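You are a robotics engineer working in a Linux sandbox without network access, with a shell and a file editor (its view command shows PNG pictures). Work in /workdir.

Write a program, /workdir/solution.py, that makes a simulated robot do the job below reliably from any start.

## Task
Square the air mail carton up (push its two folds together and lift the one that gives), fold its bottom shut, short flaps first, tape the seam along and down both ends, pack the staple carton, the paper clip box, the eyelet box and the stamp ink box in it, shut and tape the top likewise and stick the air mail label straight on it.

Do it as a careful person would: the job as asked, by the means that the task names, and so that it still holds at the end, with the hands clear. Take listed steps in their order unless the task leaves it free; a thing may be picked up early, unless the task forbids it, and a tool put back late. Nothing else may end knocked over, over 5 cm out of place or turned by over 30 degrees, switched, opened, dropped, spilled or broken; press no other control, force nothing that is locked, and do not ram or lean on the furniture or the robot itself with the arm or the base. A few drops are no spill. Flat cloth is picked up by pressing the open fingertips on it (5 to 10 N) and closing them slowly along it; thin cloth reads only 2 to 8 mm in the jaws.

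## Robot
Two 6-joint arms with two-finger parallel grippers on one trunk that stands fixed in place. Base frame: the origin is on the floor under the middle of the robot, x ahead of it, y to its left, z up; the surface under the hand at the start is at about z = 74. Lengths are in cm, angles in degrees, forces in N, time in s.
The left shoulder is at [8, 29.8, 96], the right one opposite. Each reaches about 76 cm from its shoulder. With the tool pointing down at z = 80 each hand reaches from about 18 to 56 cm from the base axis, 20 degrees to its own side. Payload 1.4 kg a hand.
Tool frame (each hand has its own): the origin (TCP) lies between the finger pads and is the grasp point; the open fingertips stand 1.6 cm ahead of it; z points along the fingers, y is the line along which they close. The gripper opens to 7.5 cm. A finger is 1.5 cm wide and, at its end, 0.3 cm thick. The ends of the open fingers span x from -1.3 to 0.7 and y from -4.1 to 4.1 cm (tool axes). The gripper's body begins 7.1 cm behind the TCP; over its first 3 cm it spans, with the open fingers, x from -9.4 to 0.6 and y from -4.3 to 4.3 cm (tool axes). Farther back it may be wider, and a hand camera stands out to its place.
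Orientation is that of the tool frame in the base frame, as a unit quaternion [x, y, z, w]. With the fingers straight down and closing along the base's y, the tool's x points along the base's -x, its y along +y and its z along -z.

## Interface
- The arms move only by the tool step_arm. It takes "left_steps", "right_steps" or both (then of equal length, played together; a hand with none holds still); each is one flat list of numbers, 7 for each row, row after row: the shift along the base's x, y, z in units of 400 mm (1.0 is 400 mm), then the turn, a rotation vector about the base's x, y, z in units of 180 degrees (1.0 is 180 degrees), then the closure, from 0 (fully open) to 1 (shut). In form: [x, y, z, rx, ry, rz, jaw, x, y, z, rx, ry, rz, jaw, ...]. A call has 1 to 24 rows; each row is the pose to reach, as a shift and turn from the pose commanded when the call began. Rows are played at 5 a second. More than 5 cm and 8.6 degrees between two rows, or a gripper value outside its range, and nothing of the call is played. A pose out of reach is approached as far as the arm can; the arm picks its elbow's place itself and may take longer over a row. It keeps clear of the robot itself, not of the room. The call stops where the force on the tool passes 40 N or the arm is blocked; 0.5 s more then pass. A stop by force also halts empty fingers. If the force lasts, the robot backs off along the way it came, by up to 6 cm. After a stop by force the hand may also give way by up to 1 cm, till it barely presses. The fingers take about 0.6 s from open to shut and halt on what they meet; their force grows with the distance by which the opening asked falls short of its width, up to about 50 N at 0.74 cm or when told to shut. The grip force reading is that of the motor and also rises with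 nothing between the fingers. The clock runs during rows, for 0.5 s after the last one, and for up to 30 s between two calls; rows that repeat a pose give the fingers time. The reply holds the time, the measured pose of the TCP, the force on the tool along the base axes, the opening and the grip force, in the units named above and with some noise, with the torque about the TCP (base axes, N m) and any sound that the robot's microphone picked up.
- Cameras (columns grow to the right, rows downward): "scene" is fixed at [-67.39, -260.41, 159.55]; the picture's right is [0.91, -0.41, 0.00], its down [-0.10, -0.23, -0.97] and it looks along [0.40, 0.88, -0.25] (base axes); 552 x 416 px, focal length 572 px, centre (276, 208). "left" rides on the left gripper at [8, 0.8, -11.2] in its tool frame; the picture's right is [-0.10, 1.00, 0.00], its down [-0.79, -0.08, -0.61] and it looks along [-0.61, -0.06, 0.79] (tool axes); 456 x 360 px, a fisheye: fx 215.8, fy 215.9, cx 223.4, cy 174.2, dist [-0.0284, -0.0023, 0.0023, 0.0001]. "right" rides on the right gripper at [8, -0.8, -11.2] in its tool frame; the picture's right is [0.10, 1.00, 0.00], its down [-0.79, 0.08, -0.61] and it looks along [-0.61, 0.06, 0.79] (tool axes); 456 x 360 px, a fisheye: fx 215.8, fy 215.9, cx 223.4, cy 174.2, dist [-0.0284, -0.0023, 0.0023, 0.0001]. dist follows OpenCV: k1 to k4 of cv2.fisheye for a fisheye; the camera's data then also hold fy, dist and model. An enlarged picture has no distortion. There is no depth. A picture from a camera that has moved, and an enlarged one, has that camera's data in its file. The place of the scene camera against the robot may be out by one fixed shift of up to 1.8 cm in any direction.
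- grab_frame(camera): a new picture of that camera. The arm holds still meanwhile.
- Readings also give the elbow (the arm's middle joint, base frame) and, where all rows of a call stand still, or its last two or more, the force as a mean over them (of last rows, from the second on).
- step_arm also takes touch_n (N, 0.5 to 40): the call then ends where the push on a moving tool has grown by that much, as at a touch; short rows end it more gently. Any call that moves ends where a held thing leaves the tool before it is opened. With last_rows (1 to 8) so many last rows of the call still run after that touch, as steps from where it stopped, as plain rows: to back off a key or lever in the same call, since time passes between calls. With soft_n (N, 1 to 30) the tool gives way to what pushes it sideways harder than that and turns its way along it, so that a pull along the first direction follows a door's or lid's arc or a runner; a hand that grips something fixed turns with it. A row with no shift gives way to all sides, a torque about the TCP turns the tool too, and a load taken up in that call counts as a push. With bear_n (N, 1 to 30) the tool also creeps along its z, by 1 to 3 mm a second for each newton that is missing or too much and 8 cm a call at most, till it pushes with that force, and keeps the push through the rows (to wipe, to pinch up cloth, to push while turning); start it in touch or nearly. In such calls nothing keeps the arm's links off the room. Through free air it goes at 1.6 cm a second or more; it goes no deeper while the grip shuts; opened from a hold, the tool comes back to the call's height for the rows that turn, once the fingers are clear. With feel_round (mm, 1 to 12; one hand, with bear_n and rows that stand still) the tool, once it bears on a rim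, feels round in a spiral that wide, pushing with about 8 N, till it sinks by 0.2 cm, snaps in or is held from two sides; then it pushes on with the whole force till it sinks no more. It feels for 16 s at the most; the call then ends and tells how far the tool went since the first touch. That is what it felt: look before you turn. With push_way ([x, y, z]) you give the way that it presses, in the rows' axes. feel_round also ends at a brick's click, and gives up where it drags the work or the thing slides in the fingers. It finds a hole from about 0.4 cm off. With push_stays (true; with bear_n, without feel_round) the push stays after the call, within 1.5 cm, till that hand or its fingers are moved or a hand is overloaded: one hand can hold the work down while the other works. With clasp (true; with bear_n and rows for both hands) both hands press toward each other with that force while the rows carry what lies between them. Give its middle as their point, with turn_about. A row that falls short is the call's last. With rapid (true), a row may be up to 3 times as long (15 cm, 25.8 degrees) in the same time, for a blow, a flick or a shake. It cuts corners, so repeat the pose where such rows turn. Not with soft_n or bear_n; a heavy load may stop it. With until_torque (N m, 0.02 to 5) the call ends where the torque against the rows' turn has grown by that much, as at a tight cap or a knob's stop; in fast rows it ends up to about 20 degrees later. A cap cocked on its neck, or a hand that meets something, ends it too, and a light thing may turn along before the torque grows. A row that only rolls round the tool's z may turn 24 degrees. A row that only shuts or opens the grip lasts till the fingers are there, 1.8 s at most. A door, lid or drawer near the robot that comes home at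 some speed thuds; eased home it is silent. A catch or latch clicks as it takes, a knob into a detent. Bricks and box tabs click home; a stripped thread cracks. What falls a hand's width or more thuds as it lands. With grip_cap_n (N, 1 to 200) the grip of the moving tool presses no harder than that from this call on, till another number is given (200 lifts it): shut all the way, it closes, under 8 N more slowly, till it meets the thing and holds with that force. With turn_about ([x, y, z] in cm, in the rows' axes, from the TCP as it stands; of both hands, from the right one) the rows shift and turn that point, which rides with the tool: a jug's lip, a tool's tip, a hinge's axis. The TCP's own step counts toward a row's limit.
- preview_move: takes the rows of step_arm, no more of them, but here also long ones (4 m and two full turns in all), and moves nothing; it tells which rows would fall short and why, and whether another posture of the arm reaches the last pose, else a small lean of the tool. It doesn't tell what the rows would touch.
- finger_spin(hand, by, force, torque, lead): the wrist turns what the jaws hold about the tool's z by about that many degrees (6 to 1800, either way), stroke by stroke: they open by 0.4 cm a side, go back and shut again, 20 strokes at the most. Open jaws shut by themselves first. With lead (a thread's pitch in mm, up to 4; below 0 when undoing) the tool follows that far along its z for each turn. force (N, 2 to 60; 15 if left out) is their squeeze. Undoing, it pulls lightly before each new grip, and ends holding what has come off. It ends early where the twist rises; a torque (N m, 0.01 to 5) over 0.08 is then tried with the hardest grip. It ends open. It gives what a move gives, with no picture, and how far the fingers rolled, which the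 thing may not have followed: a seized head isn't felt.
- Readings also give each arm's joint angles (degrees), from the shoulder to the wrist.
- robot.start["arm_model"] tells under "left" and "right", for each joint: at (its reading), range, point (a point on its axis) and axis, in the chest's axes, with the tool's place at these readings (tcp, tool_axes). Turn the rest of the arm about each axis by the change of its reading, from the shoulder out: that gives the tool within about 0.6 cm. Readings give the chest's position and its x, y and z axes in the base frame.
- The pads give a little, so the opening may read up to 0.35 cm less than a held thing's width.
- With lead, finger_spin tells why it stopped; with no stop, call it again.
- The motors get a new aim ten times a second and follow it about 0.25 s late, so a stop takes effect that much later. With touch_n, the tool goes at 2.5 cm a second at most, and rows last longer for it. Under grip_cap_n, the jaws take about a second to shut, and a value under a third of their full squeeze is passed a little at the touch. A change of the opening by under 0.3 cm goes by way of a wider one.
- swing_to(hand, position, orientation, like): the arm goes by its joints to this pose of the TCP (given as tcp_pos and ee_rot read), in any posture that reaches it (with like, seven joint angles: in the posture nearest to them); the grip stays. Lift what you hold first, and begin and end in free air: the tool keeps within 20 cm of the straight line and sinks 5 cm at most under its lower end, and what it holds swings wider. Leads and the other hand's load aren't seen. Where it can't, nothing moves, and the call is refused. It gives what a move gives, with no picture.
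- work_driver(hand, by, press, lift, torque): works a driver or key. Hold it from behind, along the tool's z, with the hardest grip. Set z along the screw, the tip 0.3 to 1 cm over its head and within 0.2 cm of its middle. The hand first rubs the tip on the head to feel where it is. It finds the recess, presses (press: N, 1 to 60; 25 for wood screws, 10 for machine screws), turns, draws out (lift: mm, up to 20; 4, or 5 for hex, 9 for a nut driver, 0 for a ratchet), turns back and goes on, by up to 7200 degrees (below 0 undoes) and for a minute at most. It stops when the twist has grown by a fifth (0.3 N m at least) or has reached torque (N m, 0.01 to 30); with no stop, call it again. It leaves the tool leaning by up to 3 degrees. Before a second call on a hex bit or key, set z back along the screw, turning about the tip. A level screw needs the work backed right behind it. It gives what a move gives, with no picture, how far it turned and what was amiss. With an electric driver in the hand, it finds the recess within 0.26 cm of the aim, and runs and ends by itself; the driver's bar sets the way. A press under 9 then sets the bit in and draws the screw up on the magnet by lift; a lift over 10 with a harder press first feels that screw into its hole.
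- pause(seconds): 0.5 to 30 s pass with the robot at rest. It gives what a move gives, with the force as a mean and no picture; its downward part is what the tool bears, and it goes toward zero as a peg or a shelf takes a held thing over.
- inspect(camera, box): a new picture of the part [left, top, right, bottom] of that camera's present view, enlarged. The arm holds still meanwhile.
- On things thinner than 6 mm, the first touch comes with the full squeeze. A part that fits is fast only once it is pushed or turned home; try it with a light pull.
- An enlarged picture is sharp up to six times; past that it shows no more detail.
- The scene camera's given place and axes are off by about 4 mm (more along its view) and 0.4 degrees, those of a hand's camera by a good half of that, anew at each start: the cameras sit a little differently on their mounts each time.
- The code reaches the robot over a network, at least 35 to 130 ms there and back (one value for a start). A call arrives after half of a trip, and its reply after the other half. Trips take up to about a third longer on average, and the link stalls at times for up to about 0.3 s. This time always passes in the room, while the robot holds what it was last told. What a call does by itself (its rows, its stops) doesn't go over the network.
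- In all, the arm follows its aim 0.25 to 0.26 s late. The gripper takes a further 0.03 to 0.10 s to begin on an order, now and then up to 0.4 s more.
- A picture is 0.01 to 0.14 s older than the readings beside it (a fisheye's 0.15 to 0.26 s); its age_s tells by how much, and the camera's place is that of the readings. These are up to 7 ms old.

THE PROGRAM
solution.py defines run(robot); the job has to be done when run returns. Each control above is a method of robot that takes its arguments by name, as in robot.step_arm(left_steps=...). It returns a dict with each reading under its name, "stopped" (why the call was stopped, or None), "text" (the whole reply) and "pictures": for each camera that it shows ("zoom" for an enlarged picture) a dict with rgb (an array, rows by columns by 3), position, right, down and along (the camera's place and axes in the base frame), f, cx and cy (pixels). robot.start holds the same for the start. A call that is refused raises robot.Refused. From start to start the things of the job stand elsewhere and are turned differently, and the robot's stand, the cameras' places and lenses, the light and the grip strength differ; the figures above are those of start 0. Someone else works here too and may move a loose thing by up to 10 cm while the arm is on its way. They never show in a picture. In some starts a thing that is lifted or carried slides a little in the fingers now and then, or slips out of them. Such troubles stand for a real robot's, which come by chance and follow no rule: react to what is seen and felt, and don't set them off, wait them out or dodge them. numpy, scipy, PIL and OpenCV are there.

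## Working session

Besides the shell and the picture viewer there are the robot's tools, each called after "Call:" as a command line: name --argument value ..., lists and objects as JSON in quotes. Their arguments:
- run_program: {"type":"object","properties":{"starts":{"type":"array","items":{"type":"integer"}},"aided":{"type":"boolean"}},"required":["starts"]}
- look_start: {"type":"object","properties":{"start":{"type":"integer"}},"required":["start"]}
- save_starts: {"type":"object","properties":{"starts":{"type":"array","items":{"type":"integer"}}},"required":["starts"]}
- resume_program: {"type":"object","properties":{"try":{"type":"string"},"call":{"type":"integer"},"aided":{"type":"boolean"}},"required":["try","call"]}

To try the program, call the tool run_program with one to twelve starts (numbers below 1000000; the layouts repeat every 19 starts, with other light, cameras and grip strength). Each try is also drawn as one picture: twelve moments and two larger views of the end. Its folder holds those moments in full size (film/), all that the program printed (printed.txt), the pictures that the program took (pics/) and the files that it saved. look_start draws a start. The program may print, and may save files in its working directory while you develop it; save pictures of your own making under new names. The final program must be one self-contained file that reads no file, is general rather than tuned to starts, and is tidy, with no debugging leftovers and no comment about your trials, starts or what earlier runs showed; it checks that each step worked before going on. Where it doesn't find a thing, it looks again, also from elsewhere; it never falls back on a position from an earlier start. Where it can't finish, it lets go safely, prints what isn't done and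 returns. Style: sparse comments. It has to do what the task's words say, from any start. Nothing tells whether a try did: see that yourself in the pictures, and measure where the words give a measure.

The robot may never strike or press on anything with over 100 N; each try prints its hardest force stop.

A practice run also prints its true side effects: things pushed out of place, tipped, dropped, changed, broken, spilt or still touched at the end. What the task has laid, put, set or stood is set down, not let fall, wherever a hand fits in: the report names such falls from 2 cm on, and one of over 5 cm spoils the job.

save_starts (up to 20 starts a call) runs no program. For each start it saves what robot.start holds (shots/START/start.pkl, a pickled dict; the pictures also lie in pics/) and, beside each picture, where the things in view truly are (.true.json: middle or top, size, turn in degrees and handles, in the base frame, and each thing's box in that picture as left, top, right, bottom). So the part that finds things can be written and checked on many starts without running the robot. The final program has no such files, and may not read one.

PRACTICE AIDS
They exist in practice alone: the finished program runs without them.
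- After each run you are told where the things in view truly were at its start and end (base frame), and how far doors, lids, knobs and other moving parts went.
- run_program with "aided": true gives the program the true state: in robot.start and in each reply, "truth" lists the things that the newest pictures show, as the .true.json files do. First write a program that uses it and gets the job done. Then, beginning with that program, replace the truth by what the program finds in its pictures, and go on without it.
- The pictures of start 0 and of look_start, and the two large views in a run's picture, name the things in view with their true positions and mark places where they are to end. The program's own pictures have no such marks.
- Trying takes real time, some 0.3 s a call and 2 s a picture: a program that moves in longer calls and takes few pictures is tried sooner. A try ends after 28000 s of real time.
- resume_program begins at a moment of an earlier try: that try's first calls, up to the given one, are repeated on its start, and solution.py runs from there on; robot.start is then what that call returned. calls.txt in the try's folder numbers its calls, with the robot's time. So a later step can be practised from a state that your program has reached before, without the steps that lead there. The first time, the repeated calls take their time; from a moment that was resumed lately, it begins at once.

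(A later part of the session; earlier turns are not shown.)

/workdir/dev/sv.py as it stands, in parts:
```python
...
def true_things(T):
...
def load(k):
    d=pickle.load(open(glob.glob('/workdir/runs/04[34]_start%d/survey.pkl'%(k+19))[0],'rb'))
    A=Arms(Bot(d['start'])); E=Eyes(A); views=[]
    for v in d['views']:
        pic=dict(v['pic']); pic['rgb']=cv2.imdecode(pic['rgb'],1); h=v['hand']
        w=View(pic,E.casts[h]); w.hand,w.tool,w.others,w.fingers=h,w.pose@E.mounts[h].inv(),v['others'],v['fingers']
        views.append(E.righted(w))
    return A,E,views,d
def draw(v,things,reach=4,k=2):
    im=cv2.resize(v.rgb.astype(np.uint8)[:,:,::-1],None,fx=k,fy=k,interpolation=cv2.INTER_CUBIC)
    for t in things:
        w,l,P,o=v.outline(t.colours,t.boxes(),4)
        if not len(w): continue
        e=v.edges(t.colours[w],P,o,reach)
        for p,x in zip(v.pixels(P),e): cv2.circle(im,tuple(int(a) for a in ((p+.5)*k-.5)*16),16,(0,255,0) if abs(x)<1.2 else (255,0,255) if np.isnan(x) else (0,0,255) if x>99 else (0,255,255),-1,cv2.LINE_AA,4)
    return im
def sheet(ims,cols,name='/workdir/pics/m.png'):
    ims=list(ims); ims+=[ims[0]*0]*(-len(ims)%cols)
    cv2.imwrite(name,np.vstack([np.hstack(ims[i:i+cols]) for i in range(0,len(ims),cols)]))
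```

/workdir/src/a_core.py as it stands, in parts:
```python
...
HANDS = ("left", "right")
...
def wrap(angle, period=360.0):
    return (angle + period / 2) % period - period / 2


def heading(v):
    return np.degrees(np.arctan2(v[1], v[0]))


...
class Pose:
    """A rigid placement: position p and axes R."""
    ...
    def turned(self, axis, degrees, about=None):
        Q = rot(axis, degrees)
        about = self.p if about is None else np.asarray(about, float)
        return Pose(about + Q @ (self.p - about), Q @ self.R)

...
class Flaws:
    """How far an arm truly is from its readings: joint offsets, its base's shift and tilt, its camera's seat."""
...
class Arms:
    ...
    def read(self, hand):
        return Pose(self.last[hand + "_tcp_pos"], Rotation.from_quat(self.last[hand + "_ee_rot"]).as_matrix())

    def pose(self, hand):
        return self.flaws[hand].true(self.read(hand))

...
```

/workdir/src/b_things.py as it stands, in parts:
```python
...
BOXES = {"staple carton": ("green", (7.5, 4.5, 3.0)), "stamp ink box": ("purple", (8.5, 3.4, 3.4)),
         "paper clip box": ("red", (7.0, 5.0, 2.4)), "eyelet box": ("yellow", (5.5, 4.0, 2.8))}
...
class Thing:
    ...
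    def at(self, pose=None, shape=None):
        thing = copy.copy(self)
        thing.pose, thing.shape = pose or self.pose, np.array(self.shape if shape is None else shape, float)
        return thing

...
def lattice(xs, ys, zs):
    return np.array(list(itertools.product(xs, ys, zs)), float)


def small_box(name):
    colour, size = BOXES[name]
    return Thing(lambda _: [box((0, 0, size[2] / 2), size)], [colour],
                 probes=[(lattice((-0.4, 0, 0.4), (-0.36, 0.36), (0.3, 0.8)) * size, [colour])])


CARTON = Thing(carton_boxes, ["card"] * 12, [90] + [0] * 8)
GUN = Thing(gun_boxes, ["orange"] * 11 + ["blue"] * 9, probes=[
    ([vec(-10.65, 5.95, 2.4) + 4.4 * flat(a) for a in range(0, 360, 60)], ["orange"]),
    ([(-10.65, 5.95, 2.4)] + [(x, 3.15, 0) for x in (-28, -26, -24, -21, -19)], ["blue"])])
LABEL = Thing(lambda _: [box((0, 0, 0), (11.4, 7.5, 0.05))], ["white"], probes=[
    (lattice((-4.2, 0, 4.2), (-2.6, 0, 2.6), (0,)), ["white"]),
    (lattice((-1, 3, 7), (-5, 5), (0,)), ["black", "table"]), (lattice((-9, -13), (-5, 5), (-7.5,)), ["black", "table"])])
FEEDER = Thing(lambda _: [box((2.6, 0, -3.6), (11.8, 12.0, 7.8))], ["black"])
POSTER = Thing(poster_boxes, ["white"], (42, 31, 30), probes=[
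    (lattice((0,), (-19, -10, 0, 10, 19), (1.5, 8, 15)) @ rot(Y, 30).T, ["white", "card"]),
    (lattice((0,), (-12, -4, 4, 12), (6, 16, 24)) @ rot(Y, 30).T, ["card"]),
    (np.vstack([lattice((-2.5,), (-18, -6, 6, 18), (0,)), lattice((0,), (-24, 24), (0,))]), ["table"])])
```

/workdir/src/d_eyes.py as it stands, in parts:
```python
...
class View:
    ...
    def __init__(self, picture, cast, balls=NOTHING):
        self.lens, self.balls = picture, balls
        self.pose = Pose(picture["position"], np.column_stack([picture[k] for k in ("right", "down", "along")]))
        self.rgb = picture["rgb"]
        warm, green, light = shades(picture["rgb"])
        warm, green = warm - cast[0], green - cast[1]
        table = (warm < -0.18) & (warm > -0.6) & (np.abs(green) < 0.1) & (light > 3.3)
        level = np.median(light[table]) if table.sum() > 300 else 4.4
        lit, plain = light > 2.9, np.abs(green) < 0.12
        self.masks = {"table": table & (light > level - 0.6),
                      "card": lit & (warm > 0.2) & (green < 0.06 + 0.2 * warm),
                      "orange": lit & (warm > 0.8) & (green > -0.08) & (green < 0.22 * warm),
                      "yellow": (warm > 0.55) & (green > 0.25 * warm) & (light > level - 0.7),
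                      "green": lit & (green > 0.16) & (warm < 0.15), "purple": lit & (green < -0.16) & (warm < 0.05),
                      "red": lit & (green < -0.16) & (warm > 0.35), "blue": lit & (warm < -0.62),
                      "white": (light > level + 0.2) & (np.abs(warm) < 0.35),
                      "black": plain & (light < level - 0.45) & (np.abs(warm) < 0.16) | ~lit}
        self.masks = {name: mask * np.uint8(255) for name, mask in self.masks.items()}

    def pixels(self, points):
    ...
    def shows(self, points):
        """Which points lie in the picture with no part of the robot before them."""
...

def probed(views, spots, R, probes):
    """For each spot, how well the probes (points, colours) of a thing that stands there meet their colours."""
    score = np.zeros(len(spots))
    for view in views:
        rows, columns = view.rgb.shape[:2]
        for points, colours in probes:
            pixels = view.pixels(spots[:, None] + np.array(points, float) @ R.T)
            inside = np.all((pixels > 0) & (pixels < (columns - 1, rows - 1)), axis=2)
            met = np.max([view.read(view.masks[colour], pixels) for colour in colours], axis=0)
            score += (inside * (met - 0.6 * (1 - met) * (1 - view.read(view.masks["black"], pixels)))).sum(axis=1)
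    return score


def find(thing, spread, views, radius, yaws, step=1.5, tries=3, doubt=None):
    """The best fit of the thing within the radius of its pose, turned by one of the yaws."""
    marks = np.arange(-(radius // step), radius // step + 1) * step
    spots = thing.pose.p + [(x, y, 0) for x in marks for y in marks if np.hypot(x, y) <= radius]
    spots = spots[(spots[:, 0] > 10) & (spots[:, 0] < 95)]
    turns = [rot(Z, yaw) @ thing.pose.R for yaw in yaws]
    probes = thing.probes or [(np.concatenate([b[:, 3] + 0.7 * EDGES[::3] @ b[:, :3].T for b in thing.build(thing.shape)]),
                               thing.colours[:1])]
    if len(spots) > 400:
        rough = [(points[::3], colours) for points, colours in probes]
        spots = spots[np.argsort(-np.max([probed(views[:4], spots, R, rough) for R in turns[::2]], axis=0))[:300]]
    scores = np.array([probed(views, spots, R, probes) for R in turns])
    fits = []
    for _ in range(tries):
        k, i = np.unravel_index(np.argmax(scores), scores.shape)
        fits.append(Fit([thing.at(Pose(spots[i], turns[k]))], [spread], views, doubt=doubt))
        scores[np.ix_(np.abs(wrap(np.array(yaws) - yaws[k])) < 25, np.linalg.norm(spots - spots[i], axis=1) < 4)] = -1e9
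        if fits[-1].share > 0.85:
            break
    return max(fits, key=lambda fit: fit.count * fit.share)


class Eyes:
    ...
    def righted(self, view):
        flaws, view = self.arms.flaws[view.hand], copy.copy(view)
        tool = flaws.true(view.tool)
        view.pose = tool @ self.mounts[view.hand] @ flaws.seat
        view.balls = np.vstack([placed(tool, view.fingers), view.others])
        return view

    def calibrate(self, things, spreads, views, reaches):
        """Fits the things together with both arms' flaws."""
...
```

```bash
cd /workdir; cat > /tmp/t.py <<'EOF'
exec(open('/workdir/dev/sv.py').read())
LYING=np.column_stack([Y,Z,X])
def flat_probes():
    return [(lattice((-22,-15,-7,1,8),(-6.3,),(-10,-7,0,7,10)),["card"]),
            (np.vstack([lattice((-27,13),(-7,),(-9,0,9)),lattice((-20,-7,6),(-7,),(-15,15))]),["table"])]
for k in map(int,sys.argv[1:]):
    A,E,V,d=load(k); T=true_things(d['truth']); t0=time.process_time()
    th=CARTON.at(Pose((42,14,81.38),LYING),[2]+[0]*8); th.probes=flat_probes()
    big=np.diag(np.tile((.6,.6,.6,2,2,2),6)**2)
    S=(3,3,0,0,0,10)
    C=find(th,S,V[:6],35,range(-90,90,10),step=2.5,doubt=big).thing
    C=E.calibrate([C],[S],V,(40,30,20,14,9,6)).thing; V=[E.righted(v) for v in V]
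    band=[sum(v.read(v.masks['red'],v.pixels(C.pose@lattice(np.linspace(-23,9,40),(-6.2,),(z,))[None])).sum() for v in V) for z in (-4.8,-4.4,-4,-3.6,3.6,4,4.4,4.8)]
    if sum(band[4:])>sum(band[:4]): C=C.at(C.pose.turned(Z,180,C.pose@(-7,0,0)))
    out={'carton':C}; s='%d %s '%(k,np.round(band).astype(int))
    for n,th,p,r,yaws,sp in [('gun',GUN,(52,-25,76.9),45,range(-180,180,12),S),('label',LABEL,(55,-30,81.5),45,range(-80,81,10),S),('poster',POSTER,(62,0,74),35,range(-30,31,10),(3,3,0,0,0,10,2,2,4))]+[(n,small_box(n),(45,25,74),55,range(0,180,20),S) for n in BOXES]:
        t1=time.process_time()
        f=find(th.at(Pose(p)),sp,V[:6],r,yaws); out[n]=f.thing
        s+='| %s %.2f %d %.1fs '%(n[:3],f.share,f.count,time.process_time()-t1)
    print(s)
    f=E.calibrate(list(out.values()),[S]*3+[(3,3,0,0,0,10,2,2,4)]+[S]*4,V,(12,9,6,4,3))
    s='   '
    for (n,_),t,sh in zip(out.items(),f.things,f.shares):
        if n in T: s+='%s %s %.1f (%.2f) '%(n[:3],(t.pose.p-T[n].pose.p)[:2],wrap(heading(t.pose.R[:,0])-heading(T[n].pose.R[:,0]),180 if n in BOXES else 360),sh)
        else: s+='%s %s %.1f %s (%.2f) '%(n[:3],t.pose.p[:2],heading(t.pose.R[:,0]),t.shape,sh)
    print(s,'%.1fs'%(time.process_time()-t0),flush=True)
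    pickle.dump(([ (n,t.pose.p,t.pose.R,t.shape) for n,t in zip(out,f.things)],{h:A.flaws[h].values for h in HANDS}),open('/tmp/sv%d.pkl'%k,'wb'))
EOF
export OMP_NUM_THREADS=1 OPENBLAS_NUM_THREADS=1; python3 /tmp/t.py $(seq 0 9) > /tmp/a.txt & python3 /tmp/t.py $(seq 10 18) > /tmp/b.txt; wait; cat /tmp/a.txt /tmp/b.txt
```

```text
0 [8 8 4 1 0 0 0 0] | gun 0.77 253 0.4s | lab 0.39 22 0.2s | pos 0.61 228 0.2s | sta 0.68 81 0.1s | sta 0.63 49 0.1s | pap 0.82 33 0.1s | eye 0.76 51 0.1s 
   car [-0.11 -0.  ] -0.3 (0.93) gun [-0.16 -0.14] -0.7 (0.70) lab [28.31 23.55] 68.2 (0.18) pos [68.1   6.11] 6.6 [42.61 23.58 26.93] (0.59) sta [-0.21  0.25] 0.1 (0.71) sta [-0.28  0.23] 1.7 (0.59) pap [-0.28  0.36] 0.7 (0.85) eye [-0.2   0.39] 0.1 (0.82)  2.3s
1 [3 3 3 0 0 0 0 0] | gun 0.76 249 0.4s | lab 0.30 21 0.2s | pos 0.58 238 0.2s | sta 0.67 28 0.1s | sta 0.64 56 0.1s | pap 0.73 30 0.1s | eye 0.84 82 0.1s 
   car [-0.26  0.06] 0.4 (0.90) gun [-0.31 -0.12] -0.6 (0.62) lab [32.54 14.01] 87.5 (0.12) pos [58.4   6.93] -0.2 [42.51 27.74 28.75] (0.58) sta [-0.31  0.34] -0.6 (0.71) sta [-0.26  0.35] 1.0 (0.68) pap [-0.21  0.38] -0.3 (0.78) eye [-0.11  0.13] 0.1 (0.82)  2.5s
2 [1 2 4 0 0 0 0 0] | gun 0.78 328 0.4s | lab 0.43 54 0.2s | pos 0.62 198 0.2s | sta 0.75 75 0.1s | sta 0.67 44 0.1s | pap 0.79 63 0.1s | eye 0.74 64 0.1s 
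   car [-0.11  0.04] -0.6 (0.92) gun [-0.19  0.12] -0.2 (0.72) lab [20.19 50.09] -97.7 (0.18) pos [75.92 10.22] 3.1 [42.69 20.29 26.47] (0.60) sta [-0.39  0.29] -0.3 (0.67) sta [-0.11  0.03] -3.0 (0.65) pap [-0.32  0.48] -0.6 (0.79) eye [-0.06  0.29] 0.1 (0.77)  2.4s
3 [3 7 1 0 0 0 0 0] | gun 0.76 284 0.4s | lab 0.44 54 0.2s | pos 0.66 207 0.2s | sta 0.75 55 0.1s | sta 0.70 49 0.1s | pap 0.64 27 0.1s | eye 0.69 38 0.1s 
   car [-0.08 -0.12] -0.6 (0.93) gun [-0.47 -0.08] -0.7 (0.71) lab [ 9.24 43.94] 88.8 (0.17) pos [73.81 -3.21] -0.7 [42.53 20.26 25.35] (0.61) sta [0.09 0.28] 3.2 (0.75) sta [0.19 0.06] -1.3 (0.61) pap [0.12 0.51] 0.4 (0.69) eye [0.   0.43] -0.6 (0.72)  2.3s
4 [ 2 10  8  0  0  0  0  0] | gun 0.75 360 0.4s | lab 0.33 43 0.2s | pos 0.60 206 0.2s | sta 0.57 24 0.1s | sta 0.68 46 0.1s | pap 0.79 37 0.1s | eye 0.75 55 0.1s 
   car [-0.38  0.03] 0.2 (0.95) gun [-0.23 -0.07] -0.1 (0.69) lab [ 9.39 37.51] 84.4 (0.14) pos [68.26 12.2 ] 0.2 [42.66 23.85 29.66] (0.58) sta [-0.68  0.32] 0.2 (0.64) sta [-0.66  0.36] 1.2 (0.59) pap [-0.67  0.38] -0.1 (0.75) eye [-0.44  0.42] 2.3 (0.77)  2.4s
5 [0 1 6 0 0 0 0 0] | gun 0.78 321 0.4s | lab 0.42 50 0.2s | pos 0.61 223 0.2s | sta 0.67 59 0.1s | sta 0.71 40 0.1s | pap 0.71 30 0.1s | eye 0.83 79 0.1s 
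   car [-0.32 -0.15] -0.3 (0.91) gun [-0.25  0.08] 0.2 (0.70) lab [-1.53  2.35] 91.3 (0.32) pos [63.55  6.13] -5.2 [42.48 20.52 27.55] (0.61) sta [-0.46  0.29] 0.0 (0.72) sta [-0.57  0.14] 1.0 (0.71) pap [-0.41  0.18] -0.3 (0.73) eye [-0.23  0.15] -0.4 (0.83)  2.6s
6 [2 3 4 0 0 0 0 0] | gun 0.76 286 0.4s | lab 0.43 38 0.2s | pos 0.66 279 0.2s | sta 0.80 71 0.1s | sta 0.51 38 0.1s | pap 0.00 0 0.1s | eye 0.78 28 0.1s 
   car [-0.33 -0.1 ] -0.2 (0.95) gun [-0.29  0.17] 0.1 (0.65) lab [-2.85 -1.73] 89.5 (0.41) pos [53.14  2.29] 16.6 [42.5  23.8  29.68] (0.64) sta [-0.27  0.41] 0.2 (0.69) sta [-0.55  0.3 ] 2.1 (0.53) pap [-49.7 -10.9] -59.0 (0.00) eye [-0.22  0.43] -1.2 (0.79)  2.5s
7 [5 6 7 0 0 0 0 0] | gun 0.79 293 0.4s | lab 0.89 73 0.2s | pos 0.60 245 0.2s | sta 0.59 40 0.1s | sta 0.74 64 0.1s | pap 0.69 59 0.1s | eye 0.84 72 0.1s 
   car [-0.27 -0.35] 0.4 (0.93) gun [-0.17 -0.36] -0.5 (0.67) lab [-0.14 -0.5 ] 0.7 (0.86) pos [59.31 -9.46] -2.2 [42.3  27.8  27.94] (0.60) sta [-0.27 -0.23] 0.3 (0.65) sta [-0.31  0.01] 0.5 (0.75) pap [-0.19 -0.  ] 0.1 (0.71) eye [-0.18 -0.15] 0.5 (0.82)  2.6s
8 [4 9 6 0 0 0 0 0] | gun 0.76 327 0.4s | lab 0.88 63 0.2s | pos 0.67 228 0.2s | sta 0.74 46 0.1s | sta 0.54 25 0.1s | pap 0.76 53 0.1s | eye 0.79 57 0.1s 
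   car [-0.08  0.31] -0.2 (0.96) gun [-0.41  0.09] -0.6 (0.70) lab [-0.4  -0.27] 0.7 (0.80) pos [68.66 -4.69] -0.3 [42.67 20.45 27.87] (0.63) sta [-0.15  0.61] 0.9 (0.68) sta [-0.18  0.64] -0.8 (0.61) pap [-0.01  0.47] -0.8 (0.73) eye [0.08 0.28] -0.4 (0.79)  2.4s
9 [3 4 2 0 0 0 0 0] | gun 0.73 207 0.4s | lab 0.34 20 0.2s | pos 0.68 215 0.2s | sta 0.79 95 0.1s | sta 0.64 47 0.1s | pap 0.78 57 0.1s | eye 0.72 41 0.1s 
   car [-0.12 -0.07] 0.4 (0.94) gun [-0.11 -0.32] -0.5 (0.65) lab [-1.41 -0.55] 128.3 (0.35) pos [75.23 -9.97] 19.7 [42.61 20.47 28.8 ] (0.64) sta [-0.26  0.21] -0.9 (0.70) sta [-0.63  0.31] 1.6 (0.62) pap [-0.13  0.29] -0.1 (0.81) eye [-0.    0.14] -1.1 (0.73)  2.2s
10 [3 7 4 0 0 0 0 0] | gun 0.81 315 0.4s | lab 0.46 56 0.2s | pos 0.61 185 0.2s | sta 0.78 42 0.1s | sta 0.73 46 0.1s | pap 0.77 44 0.1s | eye 0.69 57 0.1s 
   car [-0.24  0.02] 0.3 (0.97) gun [-0.04  0.18] 0.3 (0.71) lab [ 8.23 43.94] -90.0 (0.17) pos [78.57  7.24] 0.2 [42.71 20.23 26.71] (0.58) sta [-0.65  0.41] 0.6 (0.76) sta [-0.79  0.27] 1.1 (0.70) pap [-0.39  0.44] -1.2 (0.71) eye [-0.27  0.23] -0.3 (0.73)  2.5s
11 [2 7 6 0 0 0 0 0] | gun 0.71 150 0.4s | lab 0.35 44 0.2s | pos 0.58 232 0.2s | sta 0.74 89 0.1s | sta 0.53 60 0.1s | pap 0.82 85 0.1s | eye 0.76 35 0.1s 
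   car [-0.11 -0.3 ] -0.3 (0.94) gun [-0.39 -0.34] -0.5 (0.60) lab [11.4  31.12] -83.0 (0.10) pos [58.72 -3.38] -0.3 [42.47 20.66 26.27] (0.63) sta [-0.09 -0.24] 0.2 (0.76) sta [ 0.03 -0.13] -0.6 (0.64) pap [ 0.1  -0.01] -0.1 (0.84) eye [0.14 0.2 ] 0.6 (0.76)  2.5s
12 [ 5 11  8  0  0  0  0  0] | gun 0.76 332 0.4s | lab 0.92 88 0.2s | pos 0.66 240 0.2s | sta 0.53 23 0.1s | sta 0.71 67 0.1s | pap 0.72 33 0.1s | eye 0.74 56 0.1s 
   car [-0.17  0.09] -0.1 (0.94) gun [-0.22 -0.06] -0.6 (0.71) lab [-0.24 -0.25] 0.3 (0.87) pos [68.52  7.14] -0.2 [42.58 20.41 28.66] (0.65) sta [-0.35  0.39] -0.7 (0.55) sta [-0.21  0.29] 1.0 (0.61) pap [-0.21  0.31] -0.4 (0.80) eye [-0.15  0.35] -0.3 (0.76)  2.5s
13 [ 3 13  7  0  0  0  0  0] | gun 0.79 205 0.4s | lab 0.36 49 0.2s | pos 0.66 249 0.2s | sta 0.69 33 0.1s | sta 0.63 64 0.1s | pap 0.79 52 0.1s | eye 0.79 56 0.1s 
   car [-0.27 -0.06] -0.1 (0.96) gun [-0.25 -0.22] -0.7 (0.80) lab [ 4.64 40.08] -99.6 (0.15) pos [66.35 -2.6 ] 5.2 [42.53 20.5  27.62] (0.66) sta [-0.26  0.12] -0.6 (0.71) sta [-0.18  0.16] 0.3 (0.66) pap [-0.22  0.43] -0.4 (0.79) eye [-0.15  0.3 ] 0.3 (0.81)  2.5s
14 [0 0 0 0 0 0 2 0] | gun 0.78 341 0.4s | lab 0.76 53 0.2s | pos 0.66 231 0.2s | sta 0.67 50 0.1s | sta 0.47 31 0.1s | pap 0.69 43 0.1s | eye 0.64 42 0.1s 
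   car [-0.17  0.25] 0.2 (0.96) gun [-0.03  0.18] -0.3 (0.68) lab [-0.19 -0.13] 0.6 (0.81) pos [71.5   3.58] 3.3 [42.7  20.51 27.87] (0.64) sta [-0.32  0.57] 0.3 (0.60) sta [-0.29  0.63] 3.7 (0.58) pap [-0.3   0.67] 1.7 (0.66) eye [0.04 0.7 ] 2.2 (0.74)  2.5s
15 [3 5 4 1 0 0 0 0] | gun 0.81 323 0.4s | lab 0.32 44 0.2s | pos 0.67 248 0.2s | sta 0.81 62 0.1s | sta 0.65 49 0.1s | pap 0.80 36 0.1s | eye 0.70 46 0.1s 
   car [-0.23  0.14] 0.2 (0.93) gun [-0.16  0.03] -0.8 (0.69) lab [17.54 51.41] -66.7 (0.11) pos [63.23  0.34] 0.8 [42.42 20.48 27.23] (0.66) sta [-0.23  0.47] -0.9 (0.80) sta [-0.48  0.42] 0.8 (0.67) pap [-0.35  0.29] -0.5 (0.87) eye [-0.26  0.29] 0.2 (0.78)  2.5s
16 [7 8 8 1 0 0 0 0] | gun 0.77 325 0.4s | lab 0.97 74 0.2s | pos 0.59 187 0.2s | sta 0.68 46 0.1s | sta 0.49 45 0.1s | pap 0.75 80 0.1s | eye 0.83 64 0.1s 
   car [-0.2   0.07] 0.5 (0.93) gun [-0.1   0.35] 0.3 (0.71) lab [-0.16 -0.02] -0.1 (0.86) pos [75.17  5.66] 8.1 [42.48 20.3  25.51] (0.55) sta [-0.19  0.33] -0.4 (0.69) sta [-0.38  0.29] -0.1 (0.62) pap [-0.19  0.3 ] -0.4 (0.83) eye [-0.29  0.5 ] 0.5 (0.85)  2.5s
17 [0 0 0 0 0 2 7 3] | gun 0.78 298 0.5s | lab 0.30 28 0.2s | pos 0.60 206 0.2s | sta 0.61 60 0.1s | sta 0.56 57 0.1s | pap 0.77 59 0.1s | eye 0.82 86 0.1s 
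   car [-0.07 -0.37] -0.6 (0.90) gun [-0.14 -0.44] -1.0 (0.68) lab [14.19 29.09] -27.7 (0.14) pos [72.04  0.99] -4.7 [42.62 20.46 28.02] (0.60) sta [-0.08 -0.1 ] -0.4 (0.64) sta [ 0.01 -0.  ] 0.4 (0.77) pap [0.15 0.08] -0.7 (0.79) eye [ 0.05 -0.12] -0.3 (0.82)  2.6s
18 [4 5 6 1 0 0 0 0] | gun 0.80 247 0.4s | lab 0.37 19 0.2s | pos 0.65 214 0.2s | sta 0.67 85 0.1s | sta 0.74 58 0.1s | pap 0.75 52 0.1s | eye 0.84 75 0.1s 
   car [-0.18 -0.02] -0.4 (0.92) gun [-0.22 -0.11] -0.2 (0.73) lab [39.51 20.52] 121.7 (0.13) pos [71.8  -0.92] -0.7 [42.44 20.39 26.6 ] (0.62) sta [-0.08  0.2 ] -1.0 (0.72) sta [-0.15  0.1 ] -2.4 (0.68) pap [0.03 0.13] 0.4 (0.78) eye [-0.02  0.  ] -0.1 (0.82)  2.6s
```

```bash
cd /workdir; cat >> dev/sv.py <<'EOF'
def load2(k):
    A,E,V,d=load(k); th,fl=pickle.load(open('/tmp/sv%d.pkl'%k,'rb')); A.flaws={h:Flaws(h,fl[h]) for h in HANDS}
    return A,E,[E.righted(v) for v in V],d,{n:(Pose(p,R),s) for n,p,R,s in th}
PAL={"table":(120,80,40),"card":(90,150,200),"orange":(0,120,255),"yellow":(0,255,255),"green":(0,200,0),"purple":(200,0,150),"red":(0,0,255),"blue":(255,0,0),"white":(255,255,255),"black":(30,30,30)}
def classes(v):
    im=np.full(v.rgb.shape,128,np.uint8)
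    for n,c in PAL.items(): im[v.masks[n]>0]=c
    return im
def crop(im,v,p,r=60,k=1):
    u=(v.pixels(np.array(p,float))*k).astype(int); im=np.pad(im,((2000,2000),(2000,2000),(0,0))) if False else cv2.copyMakeBorder(im,r*k,r*k,r*k,r*k,0)
    u=np.clip(u,0,np.array(im.shape[1::-1])-2*r*k); return im[u[1]:u[1]+2*r*k,u[0]:u[0]+2*r*k]
EOF
cat > /tmp/t.py <<'EOF'
exec(open('/workdir/dev/sv.py').read())
ims=[]
for k,n in ((0,'label'),(5,'label'),(9,'label'),(18,'label'),(6,'paper clip box')):
    A,E,V,d,F=load2(k); T=true_things(d['truth'])
    for v in ((V[1],V[3],V[5]) if n=='label' else (V[0],V[2],V[4])):
        ims+=[crop(draw(v,[T[n]],k=2),v,T[n].pose.p,60,2),crop(cv2.resize(classes(v),None,fx=2,fy=2,interpolation=0),v,T[n].pose.p,60,2)]
    print(T[n].pose.p)
sheet(ims,6)
EOF
python3 /tmp/t.py
```

```text
[ 56.2 -54.6  81.5]
[ 57.9 -26.3  81.5]
[ 76.5 -45.4  81.5]
[ 49.  -52.1  81.5]
[60.2 35.9 74. ]
```

View /workdir/pics/m.png

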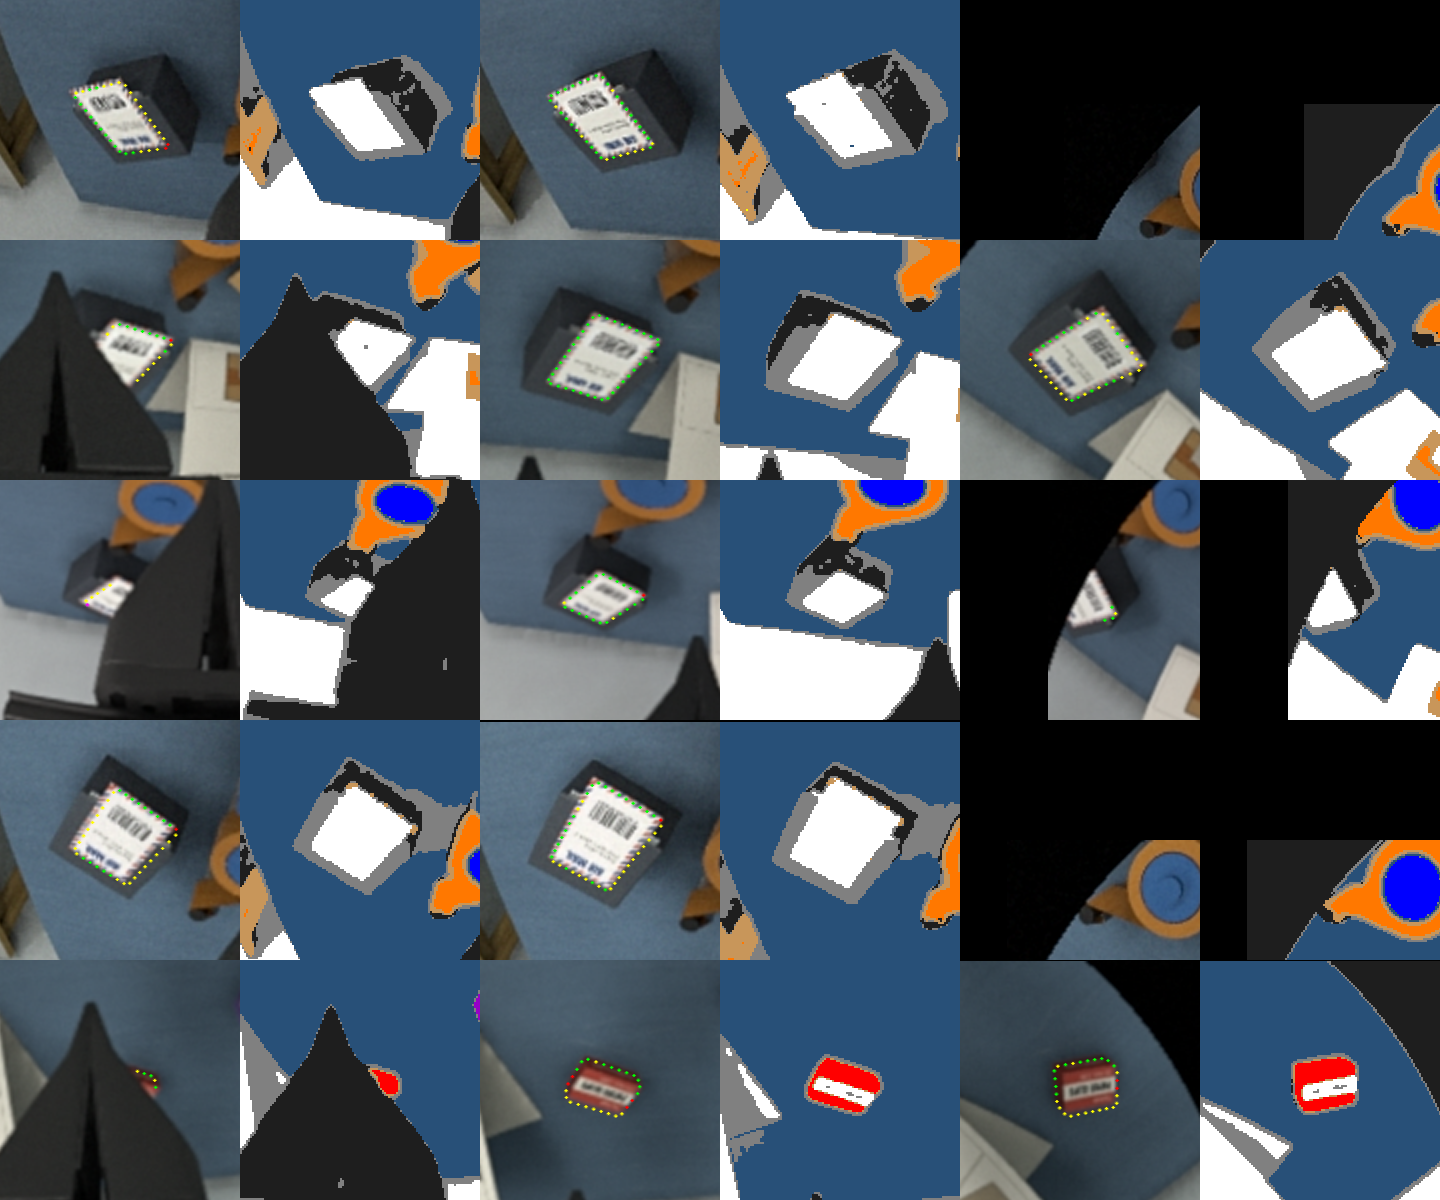

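```bash
cd /workdir; python3 - <<'EOF'
import re
p='src/d_eyes.py'; s=open(p).read()
a=s.index('def probed('); b=s.index('def find(')
s=s[:a]+'''def probed(views, spots, R, probes):
    """For each spot, how well all probes (points, colours) of a thing that stands there meet their colours."""
    score = np.zeros(len(spots))
    for view in views:
        shares = []
        for points, colours in probes:
            pixels = view.pixels(spots[:, None] + np.array(points, float) @ R.T)
            inside = np.all((pixels > 0) & (pixels < np.array(view.rgb.shape[1::-1]) - 1), axis=2)
            shares.append(np.mean(inside * np.max([view.read(view.masks[c], pixels) for c in colours], axis=0), axis=1))
        score += np.prod(shares, axis=0)
    return score


'''+s[b:]
s=s.replace('''        rough = [(points[::3], colours) for points, colours in probes]
        spots = spots[np.argsort(-np.max([probed(views[:4], spots, R, rough) for R in turns[::2]], axis=0))[:300]]
''','''        spots = spots[np.argsort(-np.max([probed(views, spots, R, probes) for R in turns[::3]], axis=0))[:200]]
''')
s=s.replace('''                      "black": plain''','''                      "dark": light < level + 0.2, "black": plain''')
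open(p,'w').write(s)
p='src/b_things.py'; s=open(p).read()
s=s.replace('''    (lattice((-1, 3, 7), (-5, 5), (0,)), ["black", "table"]), (lattice((-9, -13), (-5, 5), (-7.5,)), ["black", "table"])])''',
'''    (lattice((-4, 0, 4), (-5.2, 5.2), (0,)), ["dark"]), (lattice((-4, 0, 4), (-5.2, 5.2), (0,)), ["dark"]),
    (lattice((-7.2, 7.2), (-2.5, 0, 2.5), (0,)), ["dark"])])''')
s=s.replace('''    (lattice((-4, 0, 4), (-5.2, 5.2), (0,)), ["dark"]), (lattice((-4, 0, 4), (-5.2, 5.2), (0,)), ["dark"]),
''','''    (lattice((-4, 0, 4), (-5.2,), (0,)), ["dark"]), (lattice((-4, 0, 4), (5.2,), (0,)), ["dark"]),
''')
open(p,'w').write(s)
EOF
cat > /tmp/t2.py <<'EOF'
exec(open('/workdir/dev/sv.py').read())
LYING=np.column_stack([Y,Z,X])
def flat_probes():
    return [(lattice((-22,-15,-7,1,8),(-6.3,),(-10,-7,0,7,10)),["card"]),
            (np.vstack([lattice((-27,13),(-7,),(-9,0,9)),lattice((-20,-7,6),(-7,),(-15,15))]),["table"])]
for k in map(int,sys.argv[1:]):
    A,E,V,d=load(k); T=true_things(d['truth']); t0=time.process_time()
    th=CARTON.at(Pose((42,14,81.38),LYING),[2]+[0]*8); th.probes=flat_probes()
    big=np.diag(np.tile((.6,.6,.6,2,2,2),6)**2)
    S=(3,3,0,0,0,10)
    C=find(th,S,V[:6],35,range(-90,90,10),step=2.5,doubt=big).thing
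    C=E.calibrate([C],[S],V,(40,30,20,14,9,6)).thing; V=[E.righted(v) for v in V]
    def busy(z):
        P=C.pose@lattice(np.linspace(-23,9,80),(-6.2,),(z,)); t=0
        for v in V:
            c=v.read(v.rgb,v.pixels(P)[None])[0]; ok=v.shows(P); t+=(np.abs(np.diff(c[:,0]-c[:,2]))*ok[1:]*ok[:-1]).sum()
        return t
    band=[busy(z) for z in (-4.8,-4.4,-4,-3.6,3.6,4,4.4,4.8)]
    if sum(band[4:])>sum(band[:4]): C=C.at(C.pose.turned(Z,180,C.pose@(-7,0,0)))
    out={'carton':C}; s='%d %s '%(k,np.round(band).astype(int))
    for n,th,p,r,yaws,sp in [('gun',GUN,(52,-25,76.9),45,range(-180,180,12),S),('label',LABEL,(55,-30,81.5),45,range(-80,81,10),S),('poster',POSTER,(62,0,74),35,range(-30,31,10),(3,3,0,0,0,10))]+[(n,small_box(n),(45,25,74),55,range(0,180,20),S) for n in BOXES]:
        t1=time.process_time()
        f=find(th.at(Pose(p)),sp,V[:6],r,yaws); out[n]=f.thing
        s+='| %s %.2f %d %.1fs '%(n[:3],f.share,f.count,time.process_time()-t1)
    print(s)
    f=E.calibrate(list(out.values()),[S]*3+[(3,3,0,0,0,10,0,0,0)]+[S]*4,V,(12,9,6,4,3))
    s='   '
    for (n,_),t,sh in zip(out.items(),f.things,f.shares):
        if n in T: s+='%s %s %.1f (%.2f) '%(n[:3],(t.pose.p-T[n].pose.p)[:2],wrap(heading(t.pose.R[:,0])-heading(T[n].pose.R[:,0]),180 if n in BOXES else 360),sh)
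        else: s+='%s %s %.1f (%.2f) '%(n[:3],t.pose.p[:2],heading(t.pose.R[:,0]),sh)
    print(s,'%.1fs'%(time.process_time()-t0),flush=True)
    pickle.dump(([ (n,t.pose.p,t.pose.R,t.shape) for n,t in zip(out,f.things)],{h:A.flaws[h].values for h in HANDS}),open('/tmp/sv%d.pkl'%k,'wb'))
EOF
sed -i 's/POSTER = Thing(poster_boxes, \["white"\], (42, 31, 30)/POSTER = Thing(poster_boxes, ["white"], (42.5, 31, 28)/' src/b_things.py
export OMP_NUM_THREADS=1 OPENBLAS_NUM_THREADS=1; python3 /tmp/t2.py $(seq 0 9) > /tmp/a.txt & python3 /tmp/t2.py $(seq 10 18) > /tmp/b.txt; wait; cat /tmp/a.txt /tmp/b.txt
cat > /tmp/t.py <<'EOF'
exec(open('/workdir/dev/sv.py').read())
ims=[]
for k in (0,6,9):
    A,E,V,d,F=load2(k)
    for v in (V[4],V[5],V[14]): ims.append(draw(v,[POSTER.at(*F['poster'])],k=1.3))
sheet(ims,3)
EOF
python3 /tmp/t.py
```

```text
0 [34 44 37 16  5  5  5  5] | gun 0.78 258 0.4s | lab 0.93 64 0.2s | pos 0.54 209 0.2s | sta 0.68 81 0.1s | sta 0.63 49 0.1s | pap 0.82 33 0.1s | eye 0.76 51 0.1s 
   car [-0.12  0.05] -0.2 (0.93) gun [-0.1  -0.08] -0.7 (0.71) lab [-0.12 -0.15] 0.1 (0.89) pos [68.03  6.23] 6.8 (0.55) sta [-0.26  0.31] 0.2 (0.71) sta [-0.34  0.31] 1.9 (0.60) pap [-0.36  0.42] 0.7 (0.85) eye [-0.3   0.44] 0.2 (0.81)  2.6s
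1 [11 18 17  9  3  3  3  3] | gun 0.75 247 0.5s | lab 0.84 92 0.3s | pos 0.55 228 0.2s | sta 0.64 27 0.1s | sta 0.64 56 0.1s | pap 0.73 30 0.1s | eye 0.85 83 0.1s 
   car [-0.26  0.11] 0.4 (0.89) gun [-0.23  0.01] -0.4 (0.62) lab [-0.32 -0.25] 0.6 (0.82) pos [58.47  7.03] -0.1 (0.55) sta [-0.36  0.38] -0.8 (0.72) sta [-0.28  0.41] 1.0 (0.70) pap [-0.25  0.44] -0.2 (0.79) eye [-0.11  0.22] 0.2 (0.82)  2.9s
2 [37 47 41 21  4  4  4  4] | gun 0.78 327 0.5s | lab 0.95 87 0.2s | pos 0.55 185 0.2s | sta 0.76 76 0.1s | sta 0.65 42 0.1s | pap 0.79 63 0.1s | eye 0.74 64 0.1s 
   car [-0.11  0.04] -0.6 (0.92) gun [-0.17  0.14] -0.2 (0.72) lab [-0.31 -0.32] 0.2 (0.89) pos [75.82 10.22] 3.2 (0.51) sta [-0.41  0.3 ] -0.5 (0.68) sta [-0.17  0.01] -3.0 (0.62) pap [-0.35  0.46] -0.4 (0.79) eye [-0.08  0.3 ] 0.2 (0.77)  2.6s
3 [39 49 39 18  3  3  3  3] | gun 0.76 284 0.5s | lab 0.92 70 0.2s | pos 0.60 193 0.2s | sta 0.75 55 0.1s | sta 0.70 49 0.1s | pap 0.66 33 0.1s | eye 0.67 36 0.1s 
   car [-0.11 -0.13] -0.6 (0.93) gun [-0.48 -0.11] -0.7 (0.71) lab [-0.59 -0.33] -0.7 (0.85) pos [73.69 -3.23] -0.6 (0.54) sta [0.05 0.27] 2.5 (0.74) sta [0.16 0.05] -1.4 (0.58) pap [0.15 0.48] 0.1 (0.69) eye [-0.    0.44] -0.7 (0.71)  2.6s
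4 [33 50 46 20  4  4  4  5] | gun 0.75 360 0.5s | lab 0.95 90 0.2s | pos 0.54 192 0.2s | sta 0.57 24 0.1s | sta 0.68 46 0.1s | pap 0.79 37 0.1s | eye 0.75 55 0.1s 
   car [-0.37  0.  ] 0.2 (0.96) gun [-0.23 -0.04] -0.0 (0.69) lab [-0.18 -0.31] 0.8 (0.91) pos [68.31 12.16] 0.2 (0.53) sta [-0.66  0.25] 0.3 (0.66) sta [-0.63  0.28] 0.9 (0.61) pap [-0.63  0.32] -0.3 (0.75) eye [-0.42  0.4 ] 2.6 (0.75)  2.6s
5 [38 51 47 25  4  3  3  4] | gun 0.78 323 0.5s | lab 0.98 102 0.2s | pos 0.53 212 0.2s | sta 0.67 59 0.1s | sta 0.71 40 0.1s | pap 0.71 30 0.1s | eye 0.83 79 0.1s 
   car [-0.32 -0.15] -0.3 (0.91) gun [-0.25  0.08] 0.2 (0.70) lab [-0.24 -0.14] 0.9 (0.88) pos [63.56  6.15] -5.2 (0.53) sta [-0.47  0.32] 0.0 (0.71) sta [-0.59  0.16] 0.6 (0.69) pap [-0.43  0.18] -0.2 (0.73) eye [-0.23  0.15] -0.4 (0.83)  2.6s
6 [26 42 40 19  4  4  4  4] | gun 0.76 286 0.5s | lab 0.95 80 0.2s | pos 0.61 275 0.2s | sta 0.80 71 0.1s | sta 0.51 38 0.1s | pap 0.58 38 0.1s | eye 0.78 28 0.1s 
   car [-0.26 -0.1 ] -0.2 (0.94) gun [-0.25  0.18] 0.1 (0.65) lab [-0.37 -0.13] 0.5 (0.88) pos [53.26  2.32] 16.7 (0.58) sta [-0.22  0.43] 0.3 (0.71) sta [-0.41  0.44] 2.2 (0.52) pap [-0.08  0.46] 0.5 (0.57) eye [-0.21  0.46] -1.2 (0.78)  2.7s
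7 [34 48 45 22  4  4  3  4] | gun 0.79 294 0.5s | lab 0.89 73 0.2s | pos 0.58 241 0.2s | sta 0.60 41 0.1s | sta 0.74 64 0.1s | pap 0.69 59 0.1s | eye 0.84 72 0.1s 
   car [-0.26 -0.36] 0.4 (0.93) gun [-0.17 -0.39] -0.5 (0.67) lab [-0.14 -0.57] 0.6 (0.87) pos [59.34 -9.51] -2.2 (0.57) sta [-0.27 -0.23] 0.4 (0.64) sta [-0.31  0.03] 0.5 (0.75) pap [-0.19  0.  ] 0.1 (0.72) eye [-0.18 -0.14] 0.5 (0.82)  3.0s
8 [33 44 38 16  4  4  4  4] | gun 0.76 327 0.5s | lab 0.88 63 0.2s | pos 0.58 210 0.2s | sta 0.73 46 0.1s | sta 0.54 25 0.1s | pap 0.76 53 0.1s | eye 0.79 57 0.1s 
   car [-0.1  0.3] -0.2 (0.96) gun [-0.41  0.13] -0.6 (0.70) lab [-0.45 -0.19] 0.8 (0.81) pos [68.62 -4.67] -0.3 (0.55) sta [-0.15  0.62] 1.3 (0.68) sta [-0.18  0.65] -0.8 (0.63) pap [-0.02  0.45] -0.9 (0.73) eye [0.07 0.24] -0.5 (0.80)  2.7s
9 [42 55 45 19  5  5  5  5] | gun 0.73 207 0.5s | lab 0.83 39 0.3s | pos 0.58 200 0.2s | sta 0.79 95 0.1s | sta 0.64 47 0.1s | pap 0.78 57 0.1s | eye 0.72 41 0.1s 
   car [-0.12 -0.07] 0.4 (0.94) gun [-0.08 -0.3 ] -0.5 (0.64) lab [-0.35 -0.19] -0.1 (0.73) pos [75.23 -9.91] 19.6 (0.55) sta [-0.28  0.21] -0.8 (0.71) sta [-0.64  0.29] 1.7 (0.63) pap [-0.13  0.28] -0.1 (0.81) eye [0.01 0.13] -1.0 (0.72)  2.7s
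10 [39 50 40 16  3  3  3  4] | gun 0.81 317 0.5s | lab 0.92 66 0.2s | pos 0.57 174 0.2s | sta 0.76 41 0.1s | sta 0.68 43 0.1s | pap 0.77 44 0.1s | eye 0.69 57 0.1s 
   car [-0.24  0.06] 0.4 (0.96) gun [0.   0.22] 0.3 (0.71) lab [ 0.03 -0.15] -0.7 (0.85) pos [78.5   7.32] 0.2 (0.51) sta [-0.68  0.44] 0.6 (0.75) sta [-0.81  0.31] 1.1 (0.66) pap [-0.42  0.47] -1.1 (0.74) eye [-0.28  0.27] -0.3 (0.74)  2.6s
11 [25 37 34 16  5  5  5  5] | gun 0.71 149 0.5s | lab 0.91 71 0.2s | pos 0.51 223 0.2s | sta 0.74 89 0.1s | sta 0.53 60 0.1s | pap 0.82 85 0.1s | eye 0.76 35 0.1s 
   car [-0.14 -0.28] -0.3 (0.95) gun [-0.38 -0.35] -0.5 (0.61) lab [-0.49 -0.51] 0.4 (0.78) pos [58.62 -3.37] -0.3 (0.56) sta [-0.11 -0.21] 0.5 (0.74) sta [-0.01 -0.08] -0.6 (0.63) pap [0.07 0.02] -0.0 (0.84) eye [0.12 0.24] 0.6 (0.76)  2.7s
12 [32 46 41 16  4  4  5  5] | gun 0.76 331 0.5s | lab 0.92 88 0.2s | pos 0.59 227 0.2s | sta 0.53 23 0.1s | sta 0.71 67 0.1s | pap 0.72 33 0.1s | eye 0.74 56 0.1s 
   car [-0.16  0.08] -0.1 (0.94) gun [-0.21 -0.02] -0.5 (0.71) lab [-0.24 -0.22] 0.2 (0.86) pos [68.53  7.14] -0.2 (0.57) sta [-0.35  0.37] -0.5 (0.56) sta [-0.21  0.28] 1.2 (0.63) pap [-0.2  0.3] -0.4 (0.81) eye [-0.15  0.34] -0.3 (0.76)  2.6s
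13 [29 41 36 16  4  4  4  5] | gun 0.79 205 0.5s | lab 0.89 66 0.2s | pos 0.61 236 0.2s | sta 0.67 32 0.1s | sta 0.60 61 0.1s | pap 0.79 52 0.1s | eye 0.79 56 0.1s 
   car [-0.28 -0.05] -0.1 (0.95) gun [-0.2  -0.19] -0.6 (0.79) lab [-0.14 -0.31] 0.6 (0.89) pos [66.35 -2.57] 5.3 (0.59) sta [-0.26  0.14] -0.5 (0.71) sta [-0.19  0.18] 0.3 (0.64) pap [-0.24  0.44] -0.3 (0.79) eye [-0.16  0.31] 0.3 (0.81)  2.6s
14 [ 4  3  3  4 23 39 41 29] | gun 0.78 341 0.5s | lab 0.76 55 0.3s | pos 0.55 204 0.2s | sta 0.67 50 0.1s | sta 0.47 31 0.1s | pap 0.69 43 0.1s | eye 0.64 42 0.1s 
   car [-0.18  0.23] 0.2 (0.94) gun [-0.06  0.22] -0.3 (0.68) lab [-0.25 -0.04] 0.7 (0.81) pos [71.46  3.59] 3.3 (0.56) sta [-0.3   0.53] 0.2 (0.60) sta [-0.29  0.6 ] 4.0 (0.58) pap [-0.28  0.64] 1.4 (0.69) eye [0.04 0.66] 2.3 (0.73)  2.7s
15 [29 40 34 17  4  4  4  4] | gun 0.81 323 0.5s | lab 0.87 72 0.2s | pos 0.58 231 0.2s | sta 0.81 62 0.1s | sta 0.64 48 0.1s | pap 0.80 36 0.1s | eye 0.70 46 0.1s 
   car [-0.23  0.1 ] 0.2 (0.93) gun [-0.15 -0.01] -0.8 (0.69) lab [-0.1  -0.21] 0.5 (0.83) pos [63.22  0.31] 0.8 (0.59) sta [-0.23  0.45] -1.4 (0.77) sta [-0.48  0.41] 0.9 (0.68) pap [-0.35  0.25] -0.5 (0.87) eye [-0.26  0.26] 0.2 (0.79)  2.7s
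16 [31 46 42 19  4  4  4  4] | gun 0.77 323 0.5s | lab 0.97 72 0.2s | pos 0.53 175 0.2s | sta 0.68 46 0.1s | sta 0.49 45 0.1s | pap 0.75 80 0.1s | eye 0.83 64 0.1s 
   car [-0.22  0.06] 0.5 (0.93) gun [-0.1   0.34] 0.4 (0.71) lab [-0.19 -0.02] 0.0 (0.86) pos [75.05  5.64] 8.2 (0.48) sta [-0.24  0.28] -1.3 (0.66) sta [-0.43  0.31] -0.0 (0.61) pap [-0.2   0.29] -0.4 (0.84) eye [-0.34  0.53] 0.7 (0.82)  2.7s
17 [ 5  5  5  5 23 40 44 34] | gun 0.77 296 0.5s | lab 0.78 64 0.3s | pos 0.52 185 0.2s | sta 0.60 59 0.1s | sta 0.59 60 0.1s | pap 0.77 59 0.1s | eye 0.81 85 0.1s 
   car [-0.08 -0.38] -0.6 (0.89) gun [-0.14 -0.45] -1.0 (0.68) lab [-0.15 -0.74] -0.7 (0.83) pos [72.01  0.98] -4.7 (0.53) sta [-0.09 -0.11] -0.4 (0.63) sta [-0.01 -0.03] 0.4 (0.78) pap [0.13 0.04] -0.7 (0.79) eye [ 0.04 -0.15] -0.4 (0.82)  2.8s
18 [38 54 48 23  5  5  4  5] | gun 0.80 251 0.5s | lab 0.91 71 0.2s | pos 0.60 200 0.2s | sta 0.67 85 0.1s | sta 0.74 58 0.1s | pap 0.75 52 0.1s | eye 0.84 75 0.1s 
   car [-0.19  0.05] -0.3 (0.92) gun [-0.14 -0.04] -0.2 (0.72) lab [-0.24 -0.35] 0.9 (0.82) pos [71.75 -0.8 ] -0.5 (0.54) sta [-0.12  0.29] -0.8 (0.72) sta [-0.24  0.2 ] -2.4 (0.67) pap [-0.04  0.24] 0.6 (0.78) eye [-0.04  0.11] 0.0 (0.82)  2.6s
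```

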